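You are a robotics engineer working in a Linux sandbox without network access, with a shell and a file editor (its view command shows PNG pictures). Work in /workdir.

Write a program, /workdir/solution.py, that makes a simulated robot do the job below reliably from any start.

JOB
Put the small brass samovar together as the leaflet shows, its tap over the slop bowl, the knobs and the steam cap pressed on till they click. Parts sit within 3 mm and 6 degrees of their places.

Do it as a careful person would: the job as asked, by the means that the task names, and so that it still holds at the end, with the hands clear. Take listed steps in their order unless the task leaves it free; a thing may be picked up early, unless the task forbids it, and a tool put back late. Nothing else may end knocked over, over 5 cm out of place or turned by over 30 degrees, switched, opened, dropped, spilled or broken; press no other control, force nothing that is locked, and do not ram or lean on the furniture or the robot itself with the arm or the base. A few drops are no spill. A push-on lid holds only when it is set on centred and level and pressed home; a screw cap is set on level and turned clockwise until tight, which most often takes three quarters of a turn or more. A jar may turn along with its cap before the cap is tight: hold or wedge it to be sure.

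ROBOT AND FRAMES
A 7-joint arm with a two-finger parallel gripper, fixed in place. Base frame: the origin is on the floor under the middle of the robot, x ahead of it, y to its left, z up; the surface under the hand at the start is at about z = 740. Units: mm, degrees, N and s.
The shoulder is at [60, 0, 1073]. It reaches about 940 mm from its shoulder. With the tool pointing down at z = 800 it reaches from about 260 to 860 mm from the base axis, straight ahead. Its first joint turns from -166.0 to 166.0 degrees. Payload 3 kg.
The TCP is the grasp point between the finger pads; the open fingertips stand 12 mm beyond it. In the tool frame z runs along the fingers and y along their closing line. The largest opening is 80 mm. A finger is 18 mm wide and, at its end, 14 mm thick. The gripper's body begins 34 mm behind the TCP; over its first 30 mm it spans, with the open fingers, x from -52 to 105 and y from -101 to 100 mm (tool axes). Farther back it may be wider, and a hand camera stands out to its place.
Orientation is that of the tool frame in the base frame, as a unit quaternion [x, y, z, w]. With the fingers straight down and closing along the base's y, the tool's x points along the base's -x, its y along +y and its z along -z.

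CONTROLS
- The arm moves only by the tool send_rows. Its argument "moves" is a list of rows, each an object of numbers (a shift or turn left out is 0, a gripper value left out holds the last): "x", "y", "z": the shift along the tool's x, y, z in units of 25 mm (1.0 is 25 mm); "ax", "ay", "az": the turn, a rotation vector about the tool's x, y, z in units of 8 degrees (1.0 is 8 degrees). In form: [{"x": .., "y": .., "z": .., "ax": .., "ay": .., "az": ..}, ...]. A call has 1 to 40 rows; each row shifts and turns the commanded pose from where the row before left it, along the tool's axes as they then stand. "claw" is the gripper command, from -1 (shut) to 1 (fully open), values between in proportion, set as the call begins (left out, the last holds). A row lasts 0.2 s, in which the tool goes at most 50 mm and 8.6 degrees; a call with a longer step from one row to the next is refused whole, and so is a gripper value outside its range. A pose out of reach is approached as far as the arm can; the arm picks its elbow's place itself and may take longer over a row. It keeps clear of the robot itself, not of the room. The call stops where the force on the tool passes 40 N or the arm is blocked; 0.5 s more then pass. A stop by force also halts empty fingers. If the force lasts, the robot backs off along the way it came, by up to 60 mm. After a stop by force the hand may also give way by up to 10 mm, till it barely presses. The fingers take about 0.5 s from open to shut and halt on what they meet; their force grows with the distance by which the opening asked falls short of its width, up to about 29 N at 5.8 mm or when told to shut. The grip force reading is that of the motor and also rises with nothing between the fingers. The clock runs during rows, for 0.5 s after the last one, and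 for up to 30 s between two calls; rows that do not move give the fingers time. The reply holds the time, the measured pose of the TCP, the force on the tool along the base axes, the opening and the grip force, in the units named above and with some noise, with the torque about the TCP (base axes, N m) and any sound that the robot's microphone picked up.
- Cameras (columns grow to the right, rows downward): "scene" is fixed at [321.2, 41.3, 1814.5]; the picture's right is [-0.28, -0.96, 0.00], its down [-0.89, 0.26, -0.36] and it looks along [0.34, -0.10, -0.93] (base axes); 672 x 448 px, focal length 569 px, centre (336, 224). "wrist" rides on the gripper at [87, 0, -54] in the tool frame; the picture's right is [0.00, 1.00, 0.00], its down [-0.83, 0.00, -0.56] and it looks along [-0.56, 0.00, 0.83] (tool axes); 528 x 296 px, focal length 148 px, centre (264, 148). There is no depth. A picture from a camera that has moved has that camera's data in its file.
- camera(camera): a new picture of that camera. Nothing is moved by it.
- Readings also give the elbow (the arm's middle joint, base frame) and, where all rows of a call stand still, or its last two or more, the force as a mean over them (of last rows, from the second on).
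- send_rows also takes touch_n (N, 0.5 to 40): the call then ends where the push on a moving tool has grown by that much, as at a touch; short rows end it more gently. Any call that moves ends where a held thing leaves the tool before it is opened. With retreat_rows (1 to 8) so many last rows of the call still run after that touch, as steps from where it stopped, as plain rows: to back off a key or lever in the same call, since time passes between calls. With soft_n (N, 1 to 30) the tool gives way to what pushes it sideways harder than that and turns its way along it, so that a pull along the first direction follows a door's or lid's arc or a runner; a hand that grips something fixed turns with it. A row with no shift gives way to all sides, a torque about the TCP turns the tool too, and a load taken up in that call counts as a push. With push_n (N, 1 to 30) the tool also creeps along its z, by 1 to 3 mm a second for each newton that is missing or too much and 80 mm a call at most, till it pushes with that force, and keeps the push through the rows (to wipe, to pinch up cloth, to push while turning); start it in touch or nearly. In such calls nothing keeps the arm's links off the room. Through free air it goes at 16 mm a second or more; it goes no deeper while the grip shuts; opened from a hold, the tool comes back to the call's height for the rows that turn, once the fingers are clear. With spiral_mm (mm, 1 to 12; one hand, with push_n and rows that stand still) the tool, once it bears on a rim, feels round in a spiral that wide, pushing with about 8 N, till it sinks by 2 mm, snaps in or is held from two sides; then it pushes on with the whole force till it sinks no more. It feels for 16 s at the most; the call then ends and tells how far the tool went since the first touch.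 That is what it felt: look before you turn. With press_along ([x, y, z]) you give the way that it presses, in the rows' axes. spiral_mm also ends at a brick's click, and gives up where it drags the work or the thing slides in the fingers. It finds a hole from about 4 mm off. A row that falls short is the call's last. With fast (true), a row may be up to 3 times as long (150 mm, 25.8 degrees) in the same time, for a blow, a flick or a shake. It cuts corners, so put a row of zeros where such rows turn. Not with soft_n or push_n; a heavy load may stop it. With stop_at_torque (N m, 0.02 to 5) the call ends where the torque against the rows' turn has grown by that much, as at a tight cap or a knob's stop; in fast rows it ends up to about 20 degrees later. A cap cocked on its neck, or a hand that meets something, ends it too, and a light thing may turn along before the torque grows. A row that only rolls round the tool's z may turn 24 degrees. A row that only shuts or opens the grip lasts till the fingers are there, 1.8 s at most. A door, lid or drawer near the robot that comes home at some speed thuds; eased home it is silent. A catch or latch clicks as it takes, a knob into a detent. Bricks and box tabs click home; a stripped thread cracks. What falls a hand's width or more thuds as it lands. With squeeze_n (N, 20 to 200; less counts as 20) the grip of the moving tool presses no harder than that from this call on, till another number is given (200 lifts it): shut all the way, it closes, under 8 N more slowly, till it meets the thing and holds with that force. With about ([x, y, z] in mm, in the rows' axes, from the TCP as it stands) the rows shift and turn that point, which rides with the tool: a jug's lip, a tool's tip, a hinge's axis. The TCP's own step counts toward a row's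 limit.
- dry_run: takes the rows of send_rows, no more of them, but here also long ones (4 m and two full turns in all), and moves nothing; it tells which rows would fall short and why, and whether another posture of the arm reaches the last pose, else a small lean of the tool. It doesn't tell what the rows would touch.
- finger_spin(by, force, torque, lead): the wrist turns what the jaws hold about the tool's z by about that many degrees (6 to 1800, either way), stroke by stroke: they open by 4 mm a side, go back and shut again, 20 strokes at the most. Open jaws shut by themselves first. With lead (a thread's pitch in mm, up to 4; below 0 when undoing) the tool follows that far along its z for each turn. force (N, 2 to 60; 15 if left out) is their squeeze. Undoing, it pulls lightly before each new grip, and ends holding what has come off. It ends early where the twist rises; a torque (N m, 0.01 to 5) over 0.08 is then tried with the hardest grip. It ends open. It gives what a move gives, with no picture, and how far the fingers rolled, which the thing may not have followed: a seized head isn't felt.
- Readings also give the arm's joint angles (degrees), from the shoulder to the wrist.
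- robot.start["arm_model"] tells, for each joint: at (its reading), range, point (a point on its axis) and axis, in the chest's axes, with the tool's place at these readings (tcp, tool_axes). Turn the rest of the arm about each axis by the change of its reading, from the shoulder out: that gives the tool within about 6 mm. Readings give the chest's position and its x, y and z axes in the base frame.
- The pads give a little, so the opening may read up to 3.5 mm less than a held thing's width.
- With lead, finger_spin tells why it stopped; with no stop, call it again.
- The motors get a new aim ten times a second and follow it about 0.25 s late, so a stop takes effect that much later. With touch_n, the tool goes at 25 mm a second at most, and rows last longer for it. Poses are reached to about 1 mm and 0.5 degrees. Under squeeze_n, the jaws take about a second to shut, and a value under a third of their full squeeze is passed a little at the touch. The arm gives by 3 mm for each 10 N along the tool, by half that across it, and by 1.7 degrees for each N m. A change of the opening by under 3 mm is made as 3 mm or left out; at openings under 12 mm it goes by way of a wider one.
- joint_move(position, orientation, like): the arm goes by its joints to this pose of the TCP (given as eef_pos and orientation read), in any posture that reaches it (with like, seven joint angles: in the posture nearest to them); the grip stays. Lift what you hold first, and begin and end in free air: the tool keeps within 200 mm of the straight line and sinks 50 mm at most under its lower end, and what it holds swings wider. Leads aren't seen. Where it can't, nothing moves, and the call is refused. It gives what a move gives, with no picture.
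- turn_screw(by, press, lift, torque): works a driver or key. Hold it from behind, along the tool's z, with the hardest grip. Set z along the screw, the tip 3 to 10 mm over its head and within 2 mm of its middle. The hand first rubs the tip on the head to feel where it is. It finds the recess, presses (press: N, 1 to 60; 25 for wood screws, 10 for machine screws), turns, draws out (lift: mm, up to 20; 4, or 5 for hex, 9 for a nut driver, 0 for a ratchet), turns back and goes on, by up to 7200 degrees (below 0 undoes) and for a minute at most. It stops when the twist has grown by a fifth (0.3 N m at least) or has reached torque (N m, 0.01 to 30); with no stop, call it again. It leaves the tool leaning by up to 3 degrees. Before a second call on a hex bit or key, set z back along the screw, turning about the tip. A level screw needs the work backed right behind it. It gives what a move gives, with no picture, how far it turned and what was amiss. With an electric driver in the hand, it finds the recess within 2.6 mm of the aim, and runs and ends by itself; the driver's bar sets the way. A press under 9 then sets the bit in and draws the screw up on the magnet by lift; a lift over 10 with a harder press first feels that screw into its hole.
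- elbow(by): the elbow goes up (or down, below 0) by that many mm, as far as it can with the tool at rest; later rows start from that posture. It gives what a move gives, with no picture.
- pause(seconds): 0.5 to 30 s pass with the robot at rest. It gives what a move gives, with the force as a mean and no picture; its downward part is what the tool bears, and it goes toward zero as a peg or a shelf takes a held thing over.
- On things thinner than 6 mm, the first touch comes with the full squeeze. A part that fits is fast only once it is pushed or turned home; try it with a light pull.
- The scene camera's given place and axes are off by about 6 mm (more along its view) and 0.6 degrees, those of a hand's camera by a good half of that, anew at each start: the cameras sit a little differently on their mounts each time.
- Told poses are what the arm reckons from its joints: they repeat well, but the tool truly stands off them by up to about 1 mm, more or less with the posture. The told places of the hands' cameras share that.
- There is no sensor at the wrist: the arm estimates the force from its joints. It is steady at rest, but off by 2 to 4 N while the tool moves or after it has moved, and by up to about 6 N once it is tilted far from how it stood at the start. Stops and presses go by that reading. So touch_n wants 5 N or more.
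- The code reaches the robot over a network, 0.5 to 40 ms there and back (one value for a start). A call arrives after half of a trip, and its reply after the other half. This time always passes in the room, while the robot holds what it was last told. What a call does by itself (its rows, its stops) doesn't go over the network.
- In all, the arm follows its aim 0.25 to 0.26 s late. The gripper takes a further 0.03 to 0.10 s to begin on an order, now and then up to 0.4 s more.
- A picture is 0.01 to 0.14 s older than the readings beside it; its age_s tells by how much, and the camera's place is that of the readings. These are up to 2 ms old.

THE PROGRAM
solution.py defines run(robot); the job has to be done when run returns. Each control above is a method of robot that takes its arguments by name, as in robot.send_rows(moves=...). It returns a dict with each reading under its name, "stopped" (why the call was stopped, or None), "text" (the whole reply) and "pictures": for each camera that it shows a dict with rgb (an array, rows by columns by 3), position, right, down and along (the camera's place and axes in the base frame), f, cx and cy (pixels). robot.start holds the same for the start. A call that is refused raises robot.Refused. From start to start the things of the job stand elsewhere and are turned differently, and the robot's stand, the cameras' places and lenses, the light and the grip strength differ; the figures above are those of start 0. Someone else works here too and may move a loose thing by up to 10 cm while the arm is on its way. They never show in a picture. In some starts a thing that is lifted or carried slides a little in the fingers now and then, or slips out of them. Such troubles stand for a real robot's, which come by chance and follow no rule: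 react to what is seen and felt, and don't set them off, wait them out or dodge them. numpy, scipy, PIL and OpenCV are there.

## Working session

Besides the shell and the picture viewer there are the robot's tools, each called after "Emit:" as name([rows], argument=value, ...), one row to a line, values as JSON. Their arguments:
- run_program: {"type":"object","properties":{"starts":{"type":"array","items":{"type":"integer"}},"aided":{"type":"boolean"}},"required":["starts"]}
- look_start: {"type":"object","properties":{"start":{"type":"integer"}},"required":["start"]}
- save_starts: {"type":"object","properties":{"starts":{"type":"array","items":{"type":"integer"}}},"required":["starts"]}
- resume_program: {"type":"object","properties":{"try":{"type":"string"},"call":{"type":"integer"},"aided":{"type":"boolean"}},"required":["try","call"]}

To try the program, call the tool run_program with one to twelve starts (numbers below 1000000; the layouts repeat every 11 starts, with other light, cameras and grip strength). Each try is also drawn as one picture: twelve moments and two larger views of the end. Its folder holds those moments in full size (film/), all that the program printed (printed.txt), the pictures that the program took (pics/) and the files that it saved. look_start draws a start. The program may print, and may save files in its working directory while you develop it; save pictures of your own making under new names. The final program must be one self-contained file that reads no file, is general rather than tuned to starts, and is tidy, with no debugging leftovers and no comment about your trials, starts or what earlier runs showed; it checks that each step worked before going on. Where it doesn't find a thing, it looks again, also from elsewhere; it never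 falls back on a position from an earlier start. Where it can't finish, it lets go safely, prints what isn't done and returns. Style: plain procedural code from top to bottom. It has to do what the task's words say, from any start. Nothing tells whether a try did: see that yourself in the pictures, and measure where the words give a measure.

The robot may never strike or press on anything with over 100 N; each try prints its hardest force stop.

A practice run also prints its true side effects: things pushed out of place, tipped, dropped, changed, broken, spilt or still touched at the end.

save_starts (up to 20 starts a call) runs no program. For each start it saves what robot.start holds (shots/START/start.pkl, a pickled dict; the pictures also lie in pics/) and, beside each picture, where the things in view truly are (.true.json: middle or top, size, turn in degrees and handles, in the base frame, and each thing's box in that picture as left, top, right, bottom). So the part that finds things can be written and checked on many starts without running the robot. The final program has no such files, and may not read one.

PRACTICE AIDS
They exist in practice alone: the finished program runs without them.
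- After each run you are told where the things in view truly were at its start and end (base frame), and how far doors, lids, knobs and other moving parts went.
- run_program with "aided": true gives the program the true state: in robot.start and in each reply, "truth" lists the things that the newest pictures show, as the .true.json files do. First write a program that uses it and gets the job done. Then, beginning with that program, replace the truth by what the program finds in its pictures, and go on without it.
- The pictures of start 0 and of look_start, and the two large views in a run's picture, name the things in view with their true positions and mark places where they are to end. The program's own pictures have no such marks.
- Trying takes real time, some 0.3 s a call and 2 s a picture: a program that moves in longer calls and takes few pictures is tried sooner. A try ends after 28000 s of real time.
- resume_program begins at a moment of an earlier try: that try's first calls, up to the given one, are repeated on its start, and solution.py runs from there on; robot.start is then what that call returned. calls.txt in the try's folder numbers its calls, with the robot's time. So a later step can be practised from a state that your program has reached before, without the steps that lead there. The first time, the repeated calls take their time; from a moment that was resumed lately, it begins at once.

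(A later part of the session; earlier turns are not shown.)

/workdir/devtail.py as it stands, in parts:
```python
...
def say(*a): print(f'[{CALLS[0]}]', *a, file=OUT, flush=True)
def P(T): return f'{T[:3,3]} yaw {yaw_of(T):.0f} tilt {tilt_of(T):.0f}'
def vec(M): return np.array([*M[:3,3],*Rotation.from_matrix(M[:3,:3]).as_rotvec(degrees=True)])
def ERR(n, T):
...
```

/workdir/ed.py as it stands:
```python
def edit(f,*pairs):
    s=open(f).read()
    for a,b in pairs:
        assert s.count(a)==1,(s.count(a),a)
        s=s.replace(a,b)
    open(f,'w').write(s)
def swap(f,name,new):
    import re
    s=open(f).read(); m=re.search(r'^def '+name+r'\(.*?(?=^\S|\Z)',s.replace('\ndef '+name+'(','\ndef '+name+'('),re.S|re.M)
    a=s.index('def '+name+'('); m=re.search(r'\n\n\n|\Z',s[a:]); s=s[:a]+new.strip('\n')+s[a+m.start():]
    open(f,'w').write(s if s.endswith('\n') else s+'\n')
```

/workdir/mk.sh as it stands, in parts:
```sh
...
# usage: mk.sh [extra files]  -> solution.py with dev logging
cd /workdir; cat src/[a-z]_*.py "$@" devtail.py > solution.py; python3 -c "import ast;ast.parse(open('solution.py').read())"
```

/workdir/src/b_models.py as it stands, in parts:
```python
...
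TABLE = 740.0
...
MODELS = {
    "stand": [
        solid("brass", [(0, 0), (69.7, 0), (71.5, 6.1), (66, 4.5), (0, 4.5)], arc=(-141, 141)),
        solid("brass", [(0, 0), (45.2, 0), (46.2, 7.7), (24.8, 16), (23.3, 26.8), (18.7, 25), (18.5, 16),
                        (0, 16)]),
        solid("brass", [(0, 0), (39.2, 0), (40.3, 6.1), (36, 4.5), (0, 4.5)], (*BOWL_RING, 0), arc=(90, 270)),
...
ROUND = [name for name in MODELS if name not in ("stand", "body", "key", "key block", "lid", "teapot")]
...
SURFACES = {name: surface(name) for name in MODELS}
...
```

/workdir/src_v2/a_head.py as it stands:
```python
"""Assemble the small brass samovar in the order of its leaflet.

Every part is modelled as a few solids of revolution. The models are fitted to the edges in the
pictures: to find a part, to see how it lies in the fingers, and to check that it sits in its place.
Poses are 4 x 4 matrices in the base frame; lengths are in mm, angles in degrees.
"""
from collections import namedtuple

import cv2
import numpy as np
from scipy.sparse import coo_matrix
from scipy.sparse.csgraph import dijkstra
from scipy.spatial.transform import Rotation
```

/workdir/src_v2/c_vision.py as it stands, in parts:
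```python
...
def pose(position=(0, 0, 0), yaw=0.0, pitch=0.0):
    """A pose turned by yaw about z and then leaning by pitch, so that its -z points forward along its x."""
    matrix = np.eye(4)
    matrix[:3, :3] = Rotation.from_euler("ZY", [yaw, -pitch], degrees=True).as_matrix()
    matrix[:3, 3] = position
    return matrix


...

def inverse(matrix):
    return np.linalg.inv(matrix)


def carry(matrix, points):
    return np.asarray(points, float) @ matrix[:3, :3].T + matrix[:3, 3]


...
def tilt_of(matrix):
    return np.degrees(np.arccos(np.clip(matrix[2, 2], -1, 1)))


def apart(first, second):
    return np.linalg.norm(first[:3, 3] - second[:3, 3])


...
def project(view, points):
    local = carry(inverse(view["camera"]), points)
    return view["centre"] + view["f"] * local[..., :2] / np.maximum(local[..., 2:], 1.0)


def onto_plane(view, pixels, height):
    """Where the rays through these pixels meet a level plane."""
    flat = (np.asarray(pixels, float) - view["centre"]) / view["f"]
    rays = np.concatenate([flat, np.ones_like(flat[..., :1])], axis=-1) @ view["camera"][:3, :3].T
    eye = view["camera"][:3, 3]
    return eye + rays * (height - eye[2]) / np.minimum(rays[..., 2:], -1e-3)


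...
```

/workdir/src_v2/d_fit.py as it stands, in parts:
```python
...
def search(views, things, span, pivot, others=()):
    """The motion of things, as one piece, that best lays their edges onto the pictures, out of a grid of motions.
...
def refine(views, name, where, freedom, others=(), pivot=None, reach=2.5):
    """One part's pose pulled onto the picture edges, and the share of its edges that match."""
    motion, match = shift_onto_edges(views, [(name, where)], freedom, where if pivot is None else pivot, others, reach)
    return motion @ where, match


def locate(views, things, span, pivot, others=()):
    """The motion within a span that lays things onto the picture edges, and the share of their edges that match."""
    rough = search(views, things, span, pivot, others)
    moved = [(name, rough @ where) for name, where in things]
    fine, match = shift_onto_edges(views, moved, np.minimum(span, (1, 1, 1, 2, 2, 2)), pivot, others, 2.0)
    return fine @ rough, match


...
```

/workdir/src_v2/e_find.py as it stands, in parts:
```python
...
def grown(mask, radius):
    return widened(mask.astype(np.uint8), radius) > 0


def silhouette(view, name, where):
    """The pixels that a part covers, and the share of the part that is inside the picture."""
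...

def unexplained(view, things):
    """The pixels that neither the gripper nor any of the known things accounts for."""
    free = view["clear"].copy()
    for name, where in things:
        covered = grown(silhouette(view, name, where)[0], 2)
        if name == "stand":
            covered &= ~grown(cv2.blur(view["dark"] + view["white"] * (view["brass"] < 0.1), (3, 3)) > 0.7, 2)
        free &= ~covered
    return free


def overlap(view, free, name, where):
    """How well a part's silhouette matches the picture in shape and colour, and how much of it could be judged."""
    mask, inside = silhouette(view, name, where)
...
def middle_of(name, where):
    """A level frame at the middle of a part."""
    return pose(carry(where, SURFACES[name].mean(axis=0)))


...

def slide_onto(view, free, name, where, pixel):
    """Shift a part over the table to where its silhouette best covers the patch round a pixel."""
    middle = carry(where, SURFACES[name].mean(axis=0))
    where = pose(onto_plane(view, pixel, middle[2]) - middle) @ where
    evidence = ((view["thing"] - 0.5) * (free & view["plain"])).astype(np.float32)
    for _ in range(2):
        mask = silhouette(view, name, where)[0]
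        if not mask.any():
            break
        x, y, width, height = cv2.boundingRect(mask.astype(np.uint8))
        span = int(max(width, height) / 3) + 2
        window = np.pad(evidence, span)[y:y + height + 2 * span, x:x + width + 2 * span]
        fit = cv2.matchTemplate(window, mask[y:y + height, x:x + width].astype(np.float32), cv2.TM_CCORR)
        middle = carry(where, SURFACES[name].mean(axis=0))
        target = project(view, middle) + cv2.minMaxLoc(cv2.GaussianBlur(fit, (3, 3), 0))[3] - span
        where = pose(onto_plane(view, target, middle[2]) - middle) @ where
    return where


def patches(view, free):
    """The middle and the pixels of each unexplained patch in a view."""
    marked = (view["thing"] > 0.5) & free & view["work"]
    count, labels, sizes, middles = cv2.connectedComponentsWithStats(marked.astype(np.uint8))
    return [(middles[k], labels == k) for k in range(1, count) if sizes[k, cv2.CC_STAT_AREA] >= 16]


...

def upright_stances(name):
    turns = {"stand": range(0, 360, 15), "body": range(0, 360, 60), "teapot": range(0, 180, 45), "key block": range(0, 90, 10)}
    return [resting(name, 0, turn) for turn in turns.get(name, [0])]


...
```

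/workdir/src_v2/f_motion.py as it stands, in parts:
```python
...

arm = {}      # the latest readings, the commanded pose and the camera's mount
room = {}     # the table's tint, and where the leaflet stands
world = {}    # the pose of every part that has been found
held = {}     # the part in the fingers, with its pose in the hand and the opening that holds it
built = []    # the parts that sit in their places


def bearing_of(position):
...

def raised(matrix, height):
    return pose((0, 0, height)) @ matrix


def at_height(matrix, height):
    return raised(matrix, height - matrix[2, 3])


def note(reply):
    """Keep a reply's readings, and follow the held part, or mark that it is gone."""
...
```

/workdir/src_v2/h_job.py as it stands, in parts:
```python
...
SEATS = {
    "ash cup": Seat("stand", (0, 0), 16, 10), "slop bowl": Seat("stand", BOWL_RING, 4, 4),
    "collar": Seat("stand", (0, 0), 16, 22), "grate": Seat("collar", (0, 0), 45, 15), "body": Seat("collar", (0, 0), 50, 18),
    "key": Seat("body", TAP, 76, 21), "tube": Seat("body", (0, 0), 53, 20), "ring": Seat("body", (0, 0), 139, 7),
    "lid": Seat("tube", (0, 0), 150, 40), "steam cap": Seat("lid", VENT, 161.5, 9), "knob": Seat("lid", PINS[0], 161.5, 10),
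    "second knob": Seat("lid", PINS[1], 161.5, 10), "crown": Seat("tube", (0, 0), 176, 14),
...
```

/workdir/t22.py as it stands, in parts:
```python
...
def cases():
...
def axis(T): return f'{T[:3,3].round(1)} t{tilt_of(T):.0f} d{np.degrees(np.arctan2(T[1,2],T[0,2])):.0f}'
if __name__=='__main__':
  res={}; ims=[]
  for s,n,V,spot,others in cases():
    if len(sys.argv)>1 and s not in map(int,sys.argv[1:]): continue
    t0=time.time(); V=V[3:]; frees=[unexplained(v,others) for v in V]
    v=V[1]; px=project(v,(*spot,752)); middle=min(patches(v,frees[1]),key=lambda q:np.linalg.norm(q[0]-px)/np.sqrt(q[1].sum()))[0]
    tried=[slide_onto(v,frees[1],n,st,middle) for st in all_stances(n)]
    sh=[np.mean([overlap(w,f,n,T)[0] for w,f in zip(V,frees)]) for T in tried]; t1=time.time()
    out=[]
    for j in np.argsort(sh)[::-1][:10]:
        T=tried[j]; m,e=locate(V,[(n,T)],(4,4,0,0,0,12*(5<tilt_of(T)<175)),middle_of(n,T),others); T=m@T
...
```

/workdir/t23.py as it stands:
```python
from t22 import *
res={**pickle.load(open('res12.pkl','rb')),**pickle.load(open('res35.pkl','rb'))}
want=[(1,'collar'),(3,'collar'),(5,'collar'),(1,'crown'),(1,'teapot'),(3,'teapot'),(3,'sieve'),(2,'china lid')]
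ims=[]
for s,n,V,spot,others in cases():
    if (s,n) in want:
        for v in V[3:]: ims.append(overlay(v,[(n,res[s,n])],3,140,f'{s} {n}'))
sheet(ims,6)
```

View /workdir/pics/a.png

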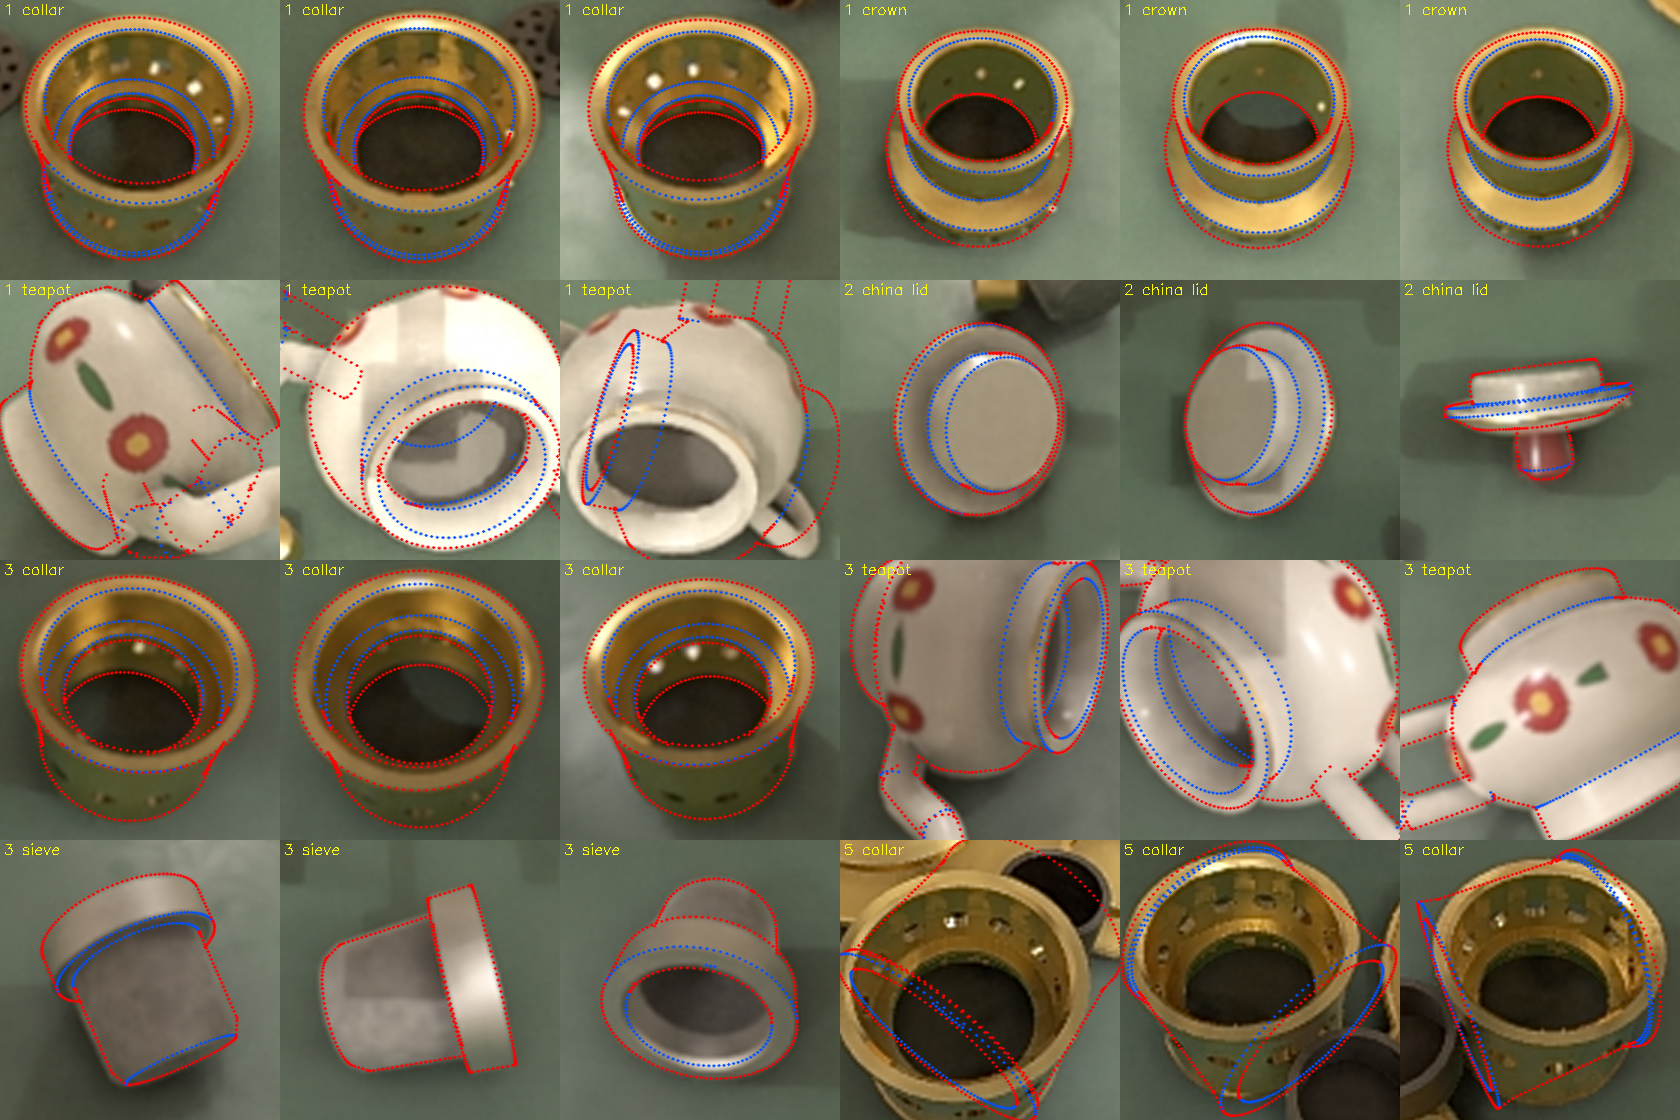

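```bash
cd /workdir && python3 - <<'E'
from ed import *
swap('src/e_find.py','resting','''
def resting(name, tilt, turn=0.0, roll=0.0):
    """The pose of a part that lies on the table at the origin, tilted so far from upright."""
    tilted = pose(yaw=turn, pitch=tilt) @ pose(yaw=roll)
    return raised(tilted, TABLE - carry(tilted, SURFACES[name])[:, 2].min())


def lowest_points(points, leans):
    """The height of the lowest of the points for each of these leans of their frame."""
    return (points[:, [0, 2]] @ np.array([np.sin(np.radians(leans)), np.cos(np.radians(leans))])).min(axis=0)


def tipped_stances(name, step):
    """The ways in which a part may lie after a fall: at each tilt at which its middle is lowest, turned in steps."""
    stances, tilts = [], np.arange(10, 183, 2)
    for roll in range(0, 360, step if name in ("teapot", "body") else 360):
        heights = -lowest_points(carry(pose(yaw=roll), SURFACES[name] - SURFACES[name].mean(axis=0)), tilts)
        for tilt in tilts[1:-1][(heights[1:-1] < heights[:-2]) & (heights[1:-1] <= heights[2:])]:
            stances += [resting(name, tilt, turn, roll) for turn in range(0, 360, step if tilt < 180 else 360)]
    return stances
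''')
swap('src/e_find.py','slide_onto','''
def slide_onto(view, free, name, where, pixel):
    """Shift a part over the table, or over the samovar's lid, to where it best covers the patch round a pixel."""
    if "lid" in built and apart(pose(onto_plane(view, pixel, world["lid"][2, 3] + 20)), raised(world["lid"], 20)) < 56:
        where = raised(where, world["lid"][2, 3] + 12.5 - TABLE)
    middle = middle_of(name, where)[:3, 3]
    where = pose(onto_plane(view, pixel, middle[2]) - middle) @ where
    evidence = ((view["thing"] - 0.5) * (free & view["plain"])).astype(np.float32)
    for _ in range(2):
        mask = silhouette(view, name, where)[0]
        if not mask.any():
            break
        x, y, width, height = cv2.boundingRect(mask.astype(np.uint8))
        span = int(max(width, height) / 3) + 2
        window = np.pad(evidence, span)[y:y + height + 2 * span, x:x + width + 2 * span]
        fit = cv2.matchTemplate(window, mask[y:y + height, x:x + width].astype(np.float32), cv2.TM_CCORR)
        middle = middle_of(name, where)[:3, 3]
        target = project(view, middle) + cv2.minMaxLoc(cv2.GaussianBlur(fit, (3, 3), 0))[3] - span
        where = pose(onto_plane(view, target, middle[2]) - middle) @ where
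    return where
''')
swap('src/e_find.py','unexplained','''
def unexplained(view, things):
    """The pixels that neither the gripper nor any of the known things accounts for.
    What is dark or white in front of the samovar's brass counts as something else."""
    free = view["clear"].copy()
    odd = grown(cv2.blur(view["dark"] + view["white"] * (view["brass"] < 0.1), (3, 3)) > 0.7, 2)
    for name, where in things:
        covered = grown(silhouette(view, name, where)[0], 2)
        if name in ("stand", *built) and MODELS[name][0]["colour"] == "brass":
            covered &= ~odd
        free &= ~covered
    return free
''')
edit('src/e_find.py',('''def upright_stances(name):''','''def guesses_at(views, name, stances, spot, others):
    """Those stances that best cover the patch at a spot in close views."""
    frees = [unexplained(view, others) for view in views]
    spots = [(mask.sum() / (20 + np.linalg.norm(middle - project(view, spot))) ** 3, k, middle)
             for k, (view, free) in enumerate(zip(views, frees)) for middle, mask in patches(view, free)]
    if not spots:
        return []
    _, k, middle = max(spots, key=lambda entry: entry[0])
    tried = [slide_onto(views[k], frees[k], name, stance, middle) for stance in stances]
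    shapes = [sum(overlap(view, free, name, where)[0] for view, free in zip(views, frees)) + (tilt_of(where) % 179 < 2)
              for where in tried]
    return [tried[j] for j in np.argsort(shapes)[::-1][:12]]


def best_fit(views, name, guesses, others):
    """Fit each guess to close views, first as it rests and then freely. Gives the best score and its pose."""
    frees = [unexplained(view, others) for view in views]

    def scored(where, match):
        shapes, shares = np.array([overlap(view, free, name, where) for view, free in zip(views, frees)]).T
        return np.mean(0.7 + (shapes - 0.7) * shares) * np.sqrt(match / 0.5), where

    fits = [(0.0, np.eye(4))]
    for where in guesses:
        turning = 12 * (name not in ROUND or 5 < tilt_of(where) < 175)
        motion, match = locate(views, [(name, where)], (8, 8, 0, 0, 0, turning), middle_of(name, where), others)
        fits.append(scored(motion @ where, match))
    for _, where in sorted(fits[1:], key=lambda fit: -fit[0])[:4]:
        for reach in (9, 6, 4, 2.5):
            where, match = refine(views, name, where, (3, 3, 3, 8, 8, 8), others, middle_of(name, where), reach)
        score, where = scored(where, match)
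        fits.append((score / 1.1, where))
    say('  fits', ' | '.join('%.2f %s' % (score, AXIS(where)) for score, where in sorted(fits, key=lambda fit: -fit[0])[:3]))
    return max(fits, key=lambda fit: fit[0])


def upright_stances(name):'''))
edit('src/f_motion.py',('''def raised(matrix, height):
    return pose((0, 0, height)) @ matrix


def at_height(matrix, height):
    return raised(matrix, height - matrix[2, 3])


''',''),('''arm = {}      # the latest readings, the commanded pose and the camera's mount
room = {}     # the table's tint, and where the leaflet stands
world = {}    # the pose of every part that has been found
held = {}     # the part in the fingers, with its pose in the hand and the opening that holds it
built = []    # the parts that sit in their places

''',''))
edit('src/a_head.py',('''from scipy.spatial.transform import Rotation
''','''from scipy.spatial.transform import Rotation

arm = {}      # the latest readings, the commanded pose and the camera's mount
room = {}     # the table's tint, and where the leaflet stands
world = {}    # the pose of every part that has been found
held = {}     # the part in the fingers, with its pose in the hand and the grip that holds it
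built = []    # the parts that sit in their places

'''))
edit('src/c_vision.py',('''def inverse(matrix):''','''def raised(matrix, height):
    return pose((0, 0, height)) @ matrix


def at_height(matrix, height):
    return raised(matrix, height - matrix[2, 3])


def inverse(matrix):'''))
ax="def AXIS(T): return f'{T[:3,3].round(1)} t{tilt_of(T):.0f} d{np.degrees(np.arctan2(T[1,2],T[0,2])):.0f}'\n"
open('dev.py','a').write(ax); edit('devtail.py',('def vec(M)',ax+'def vec(M)'))
s=open('t22.py').read()
s=s[:s.index('RESTS=')]+s[s.index('BAD='):s.index("if __name__")]+'''
if __name__=='__main__':
  res={}
  for s,n,V,spot,others in cases():
    if not re.search(sys.argv[1],f'{s} {n}'): continue
    t0=time.time(); V=V[3:]; print(s,n,end='')
    g=guesses_at(V,n,upright_stances(n)+tipped_stances(n,20),(*spot,752),others); t1=time.time()
    res[s,n]=best_fit(V,n,g,others)[1]; print('     %.0f %.0f'%(t1-t0,time.time()-t1),flush=True)
  pickle.dump(res,open(f'res{sys.argv[2]}.pkl','wb'))
'''
open('t22.py','w').write(s)
E
python3 - <<'E'
from dev import *
for n in SEATS: print(n, sorted({round(tilt_of(s)) for s in tipped_stances(n,20)}), len(tipped_stances(n,20)))
E
export OMP_NUM_THREADS=1 OPENBLAS_NUM_THREADS=1; python3 t22.py '^[12]' 12 > o1.txt & python3 t22.py '^[35]' 35 > o2.txt; wait; cat o1.txt o2.txt | paste - - | sed -E 's/\s+/ /g; s/\[[^]]*\] //2g'
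```

```text
ash cup [90, 180] 19
slop bowl [68, 180] 19
collar [90, 180] 19
grate [138, 180] 19
body [44, 68, 78, 102, 126, 130, 180] 396
key [102, 180] 19
tube [90, 180] 19
ring [180] 1
lid [180] 1
steam cap [90, 138, 164] 54
knob [86, 180] 19
second knob [86, 180] 19
crown [76, 180] 19
teapot [42, 48, 54, 56, 60, 64, 120, 138, 180] 450
sieve [78, 180] 19
china lid [136, 180] 19
1 tube fits 0.83 [401. 496.2 758.7] t90 d-65 | 0.81 t90 d-65 | 0.80 t90 d-65 0 5
1 ash cup fits 0.69 [462.2 128.3 740. ] t0 d0 | 0.64 t1 d116 | 0.58 t180 d180 0 4
1 slop bowl fits 0.86 [643.5 190.1 740. ] t0 d0 | 0.79 t0 d77 | 0.48 t68 d-22 0 5
1 collar fits 0.52 [536. 327. 784.] t180 d180 | 0.52 t0 d0 | 0.51 t179 d103 0 5
1 grate fits 0.88 [767.2 334.3 740. ] t0 d0 | 0.80 t0 d-71 | 0.38 t135 d84 0 4
1 key fits 0.68 [369.2 252.3 753.7] t102 d63 | 0.68 t102 d60 | 0.67 t100 d61 0 5
1 steam cap fits 0.77 [ 427. -163.7 740. ] t0 d0 | 0.74 t3 d175 | 0.56 t87 d-76 0 4
1 knob fits 0.72 [ 432.8 -280.2 740. ] t0 d0 | 0.69 t0 d-52 | 0.50 t173 d61 0 4
1 second knob fits 0.73 [ 637.1 -292.7 748. ] t86 d-160 | 0.72 t86 d-167 | 0.70 t87 d-161 0 3
1 crown fits 0.59 [ 708.5 -111.7 780. ] t180 d180 | 0.53 t180 d-172 | 0.35 t76 d-77 0 6
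1 teapot fits 0.34 [ 455.9 -217.9 796. ] t180 d-180 | 0.31 t180 d173 | 0.31 t180 d-174 6 7
2 tube fits 0.76 [573. 249. 757.1] t89 d80 | 0.73 t89 d80 | 0.72 t90 d-100 0 5
2 ash cup fits 0.81 [506.1 269.8 762. ] t180 d180 | 0.78 t180 d-18 | 0.65 t1 d-122 0 4
2 slop bowl fits 1.02 [484.3 25.2 740. ] t0 d0 | 0.93 t0 d-101 | 0.49 t62 d-57 0 5
2 key fits 0.73 [578.4 109.9 754.1] t101 d-129 | 0.73 t101 d-129 | 0.73 t102 d-130 0 4
2 steam cap fits 0.74 [ 487.1 -399.6 748.1] t86 d165 | 0.74 t86 d165 | 0.74 t86 d165 0 4
2 second knob fits 0.79 [ 439.3 -181.3 748. ] t86 d76 | 0.78 t86 d74 | 0.75 t85 d76 0 4
2 crown fits 0.56 [448. 281.8 780. ] t180 d180 | 0.56 t177 d-179 | 0.36 t76 d-84 0 6
2 teapot fits 0.36 [ 633.7 -245.8 800.4] t173 d70 | 0.35 t175 d72 | 0.34 t176 d126 6 7
2 china lid fits 0.71 [ 508.3 -335.8 763.5] t134 d-76 | 0.71 t134 d-76 | 0.70 t134 d-76 0 5
3 tube fits 0.84 [373.4 83.4 758.7] t90 d38 | 0.83 t90 d-142 | 0.76 t90 d38 0 5
3 ash cup fits 0.80 [603.2 150.2 740. ] t0 d0 | 0.77 t1 d-149 | 0.59 t180 d180 0 4
3 slop bowl fits 0.86 [452.2 -45. 740. ] t0 d0 | 0.81 t1 d133 | 0.49 t64 d-50 0 5
3 collar fits 0.64 [517.8 344.6 740. ] t0 d0 | 0.64 t1 d70 | 0.51 t177 d54 0 6
3 grate fits 0.85 [742.8 440. 761.6] t178 d-82 | 0.69 t180 d180 | 0.54 t142 d-42 0 5
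3 key fits 0.70 [ 432.5 -225.7 753.7] t102 d-87 | 0.69 t102 d-84 | 0.67 t101 d-86 0 4
3 knob fits 0.67 [ 594.9 -176.9 748. ] t86 d135 | 0.67 t86 d140 | 0.66 t84 d139 0 3
3 second knob fits 0.75 [ 462.1 -419.5 748. ] t86 d-113 | 0.75 t86 d-117 | 0.74 t85 d-116 0 3
3 crown fits 0.52 [715.3 178.6 780. ] t180 d180 | 0.47 t180 d-67 | 0.37 t76 d139 0 6
3 teapot fits 0.38 [ 556.1 -266.8 796. ] t180 d174 | 0.37 t180 d73 | 0.35 t177 d-53 6 7
3 sieve fits 0.70 [ 659. -388.5 756.3] t78 d-86 | 0.69 t78 d-87 | 0.65 t78 d-86 0 5
3 china lid fits 0.92 [ 660.3 -232.5 740. ] t0 d0 | 0.88 t1 d-153 | 0.31 t136 d1 0 5
5 tube fits 0.83 [432.9 404.7 759.4] t91 d-149 | 0.82 t90 d-149 | 0.81 t89 d31 0 5
5 slop bowl fits 0.80 [421.7 39.1 740. ] t0 d0 | 0.77 t0 d-176 | 0.50 t62 d-143 0 5
5 collar fits 0.55 [655.4 93.7 785.7] t179 d-59 | 0.53 t0 d0 | 0.52 t180 d180 0 6
5 grate fits 0.70 [598.6 381.7 740. ] t0 d0 | 0.68 t0 d84 | 0.32 t138 d128 0 3
5 key fits 0.65 [520.7 146. 753.7] t102 d41 | 0.65 t102 d40 | 0.65 t102 d40 0 4
5 steam cap fits 0.73 [ 518.7 -329.1 747.8] t90 d-28 | 0.72 t90 d-30 | 0.69 t88 d-29 0 5
5 knob fits 0.71 [ 442.1 -160.1 748. ] t86 d-143 | 0.69 t86 d-146 | 0.68 t85 d-144 0 4
5 second knob fits 0.66 [ 462.4 -220.9 747.1] t86 d-15 | 0.66 t86 d-15 | 0.66 t86 d-15 0 4
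5 teapot fits 0.37 [ 559.3 -201.2 798.1] t177 d106 | 0.36 t180 d175 | 0.34 t169 d116 7 7
5 sieve fits 0.61 [ 670.7 -382.9 756.3] t78 d-159 | 0.57 t78 d-159 | 0.57 t78 d-159 0 5
5 china lid fits 0.71 [ 384.2 -369.6 740. ] t0 d0 | 0.67 t0 d75 | 0.32 t136 d-80 0 5
```

```bash
cd /workdir && python3 - <<'E'
from ed import *
edit('src/e_find.py',('''    tried = [slide_onto(views[k], frees[k], name, stance, middle) for stance in stances]
    shapes = [sum(overlap(view, free, name, where)[0] for view, free in zip(views, frees)) + (tilt_of(where) % 179 < 2)
              for where in tried]
    return [tried[j] for j in np.argsort(shapes)[::-1][:12]]
''','''    tried = [slide_onto(views[k], frees[k], name, stance, middle) for stance in stances]
    tried.sort(key=lambda where: -sum(overlap(view, free, name, where)[0] for view, free in zip(views, frees)))
    standing = [[where for where in tried[12:] if abs(tilt_of(where) - tilt) < 1][:1] for tilt in (0, 180)]
    return tried[:12] + standing[0] + standing[1]
'''),('''"""Those stances that best cover the patch at a spot in close views."""''','''"""The stances that best cover the patch at a spot in close views, with one upright and one upside down."""'''))
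E
sed -i "s/^res=.*/res=pickle.load(open('resx.pkl','rb'))/; s/^want=.*/want=list(res)/; s/,3,140,/,2,130,/" t23.py; python3 t22.py 'teapot' x | paste - - | sed -E 's/\s+/ /g; s/\[[^]]*\] //2g'; python3 t23.py
```

```text
1 teapot fits 0.47 [ 478.8 -208.1 761.1] t65 d-164 | 0.42 t64 d-166 | 0.41 t65 d-165 7 8
2 teapot fits 0.64 [ 637.8 -217.7 761.9] t65 d-94 | 0.64 t65 d-94 | 0.61 t64 d-95 6 8
3 teapot fits 0.59 [ 577.3 -281.3 762.8] t66 d139 | 0.58 t64 d139 | 0.50 t64 d141 7 9
5 teapot fits 0.60 [ 577.6 -215.1 762.4] t65 d145 | 0.60 t65 d145 | 0.52 t64 d145 7 9
```

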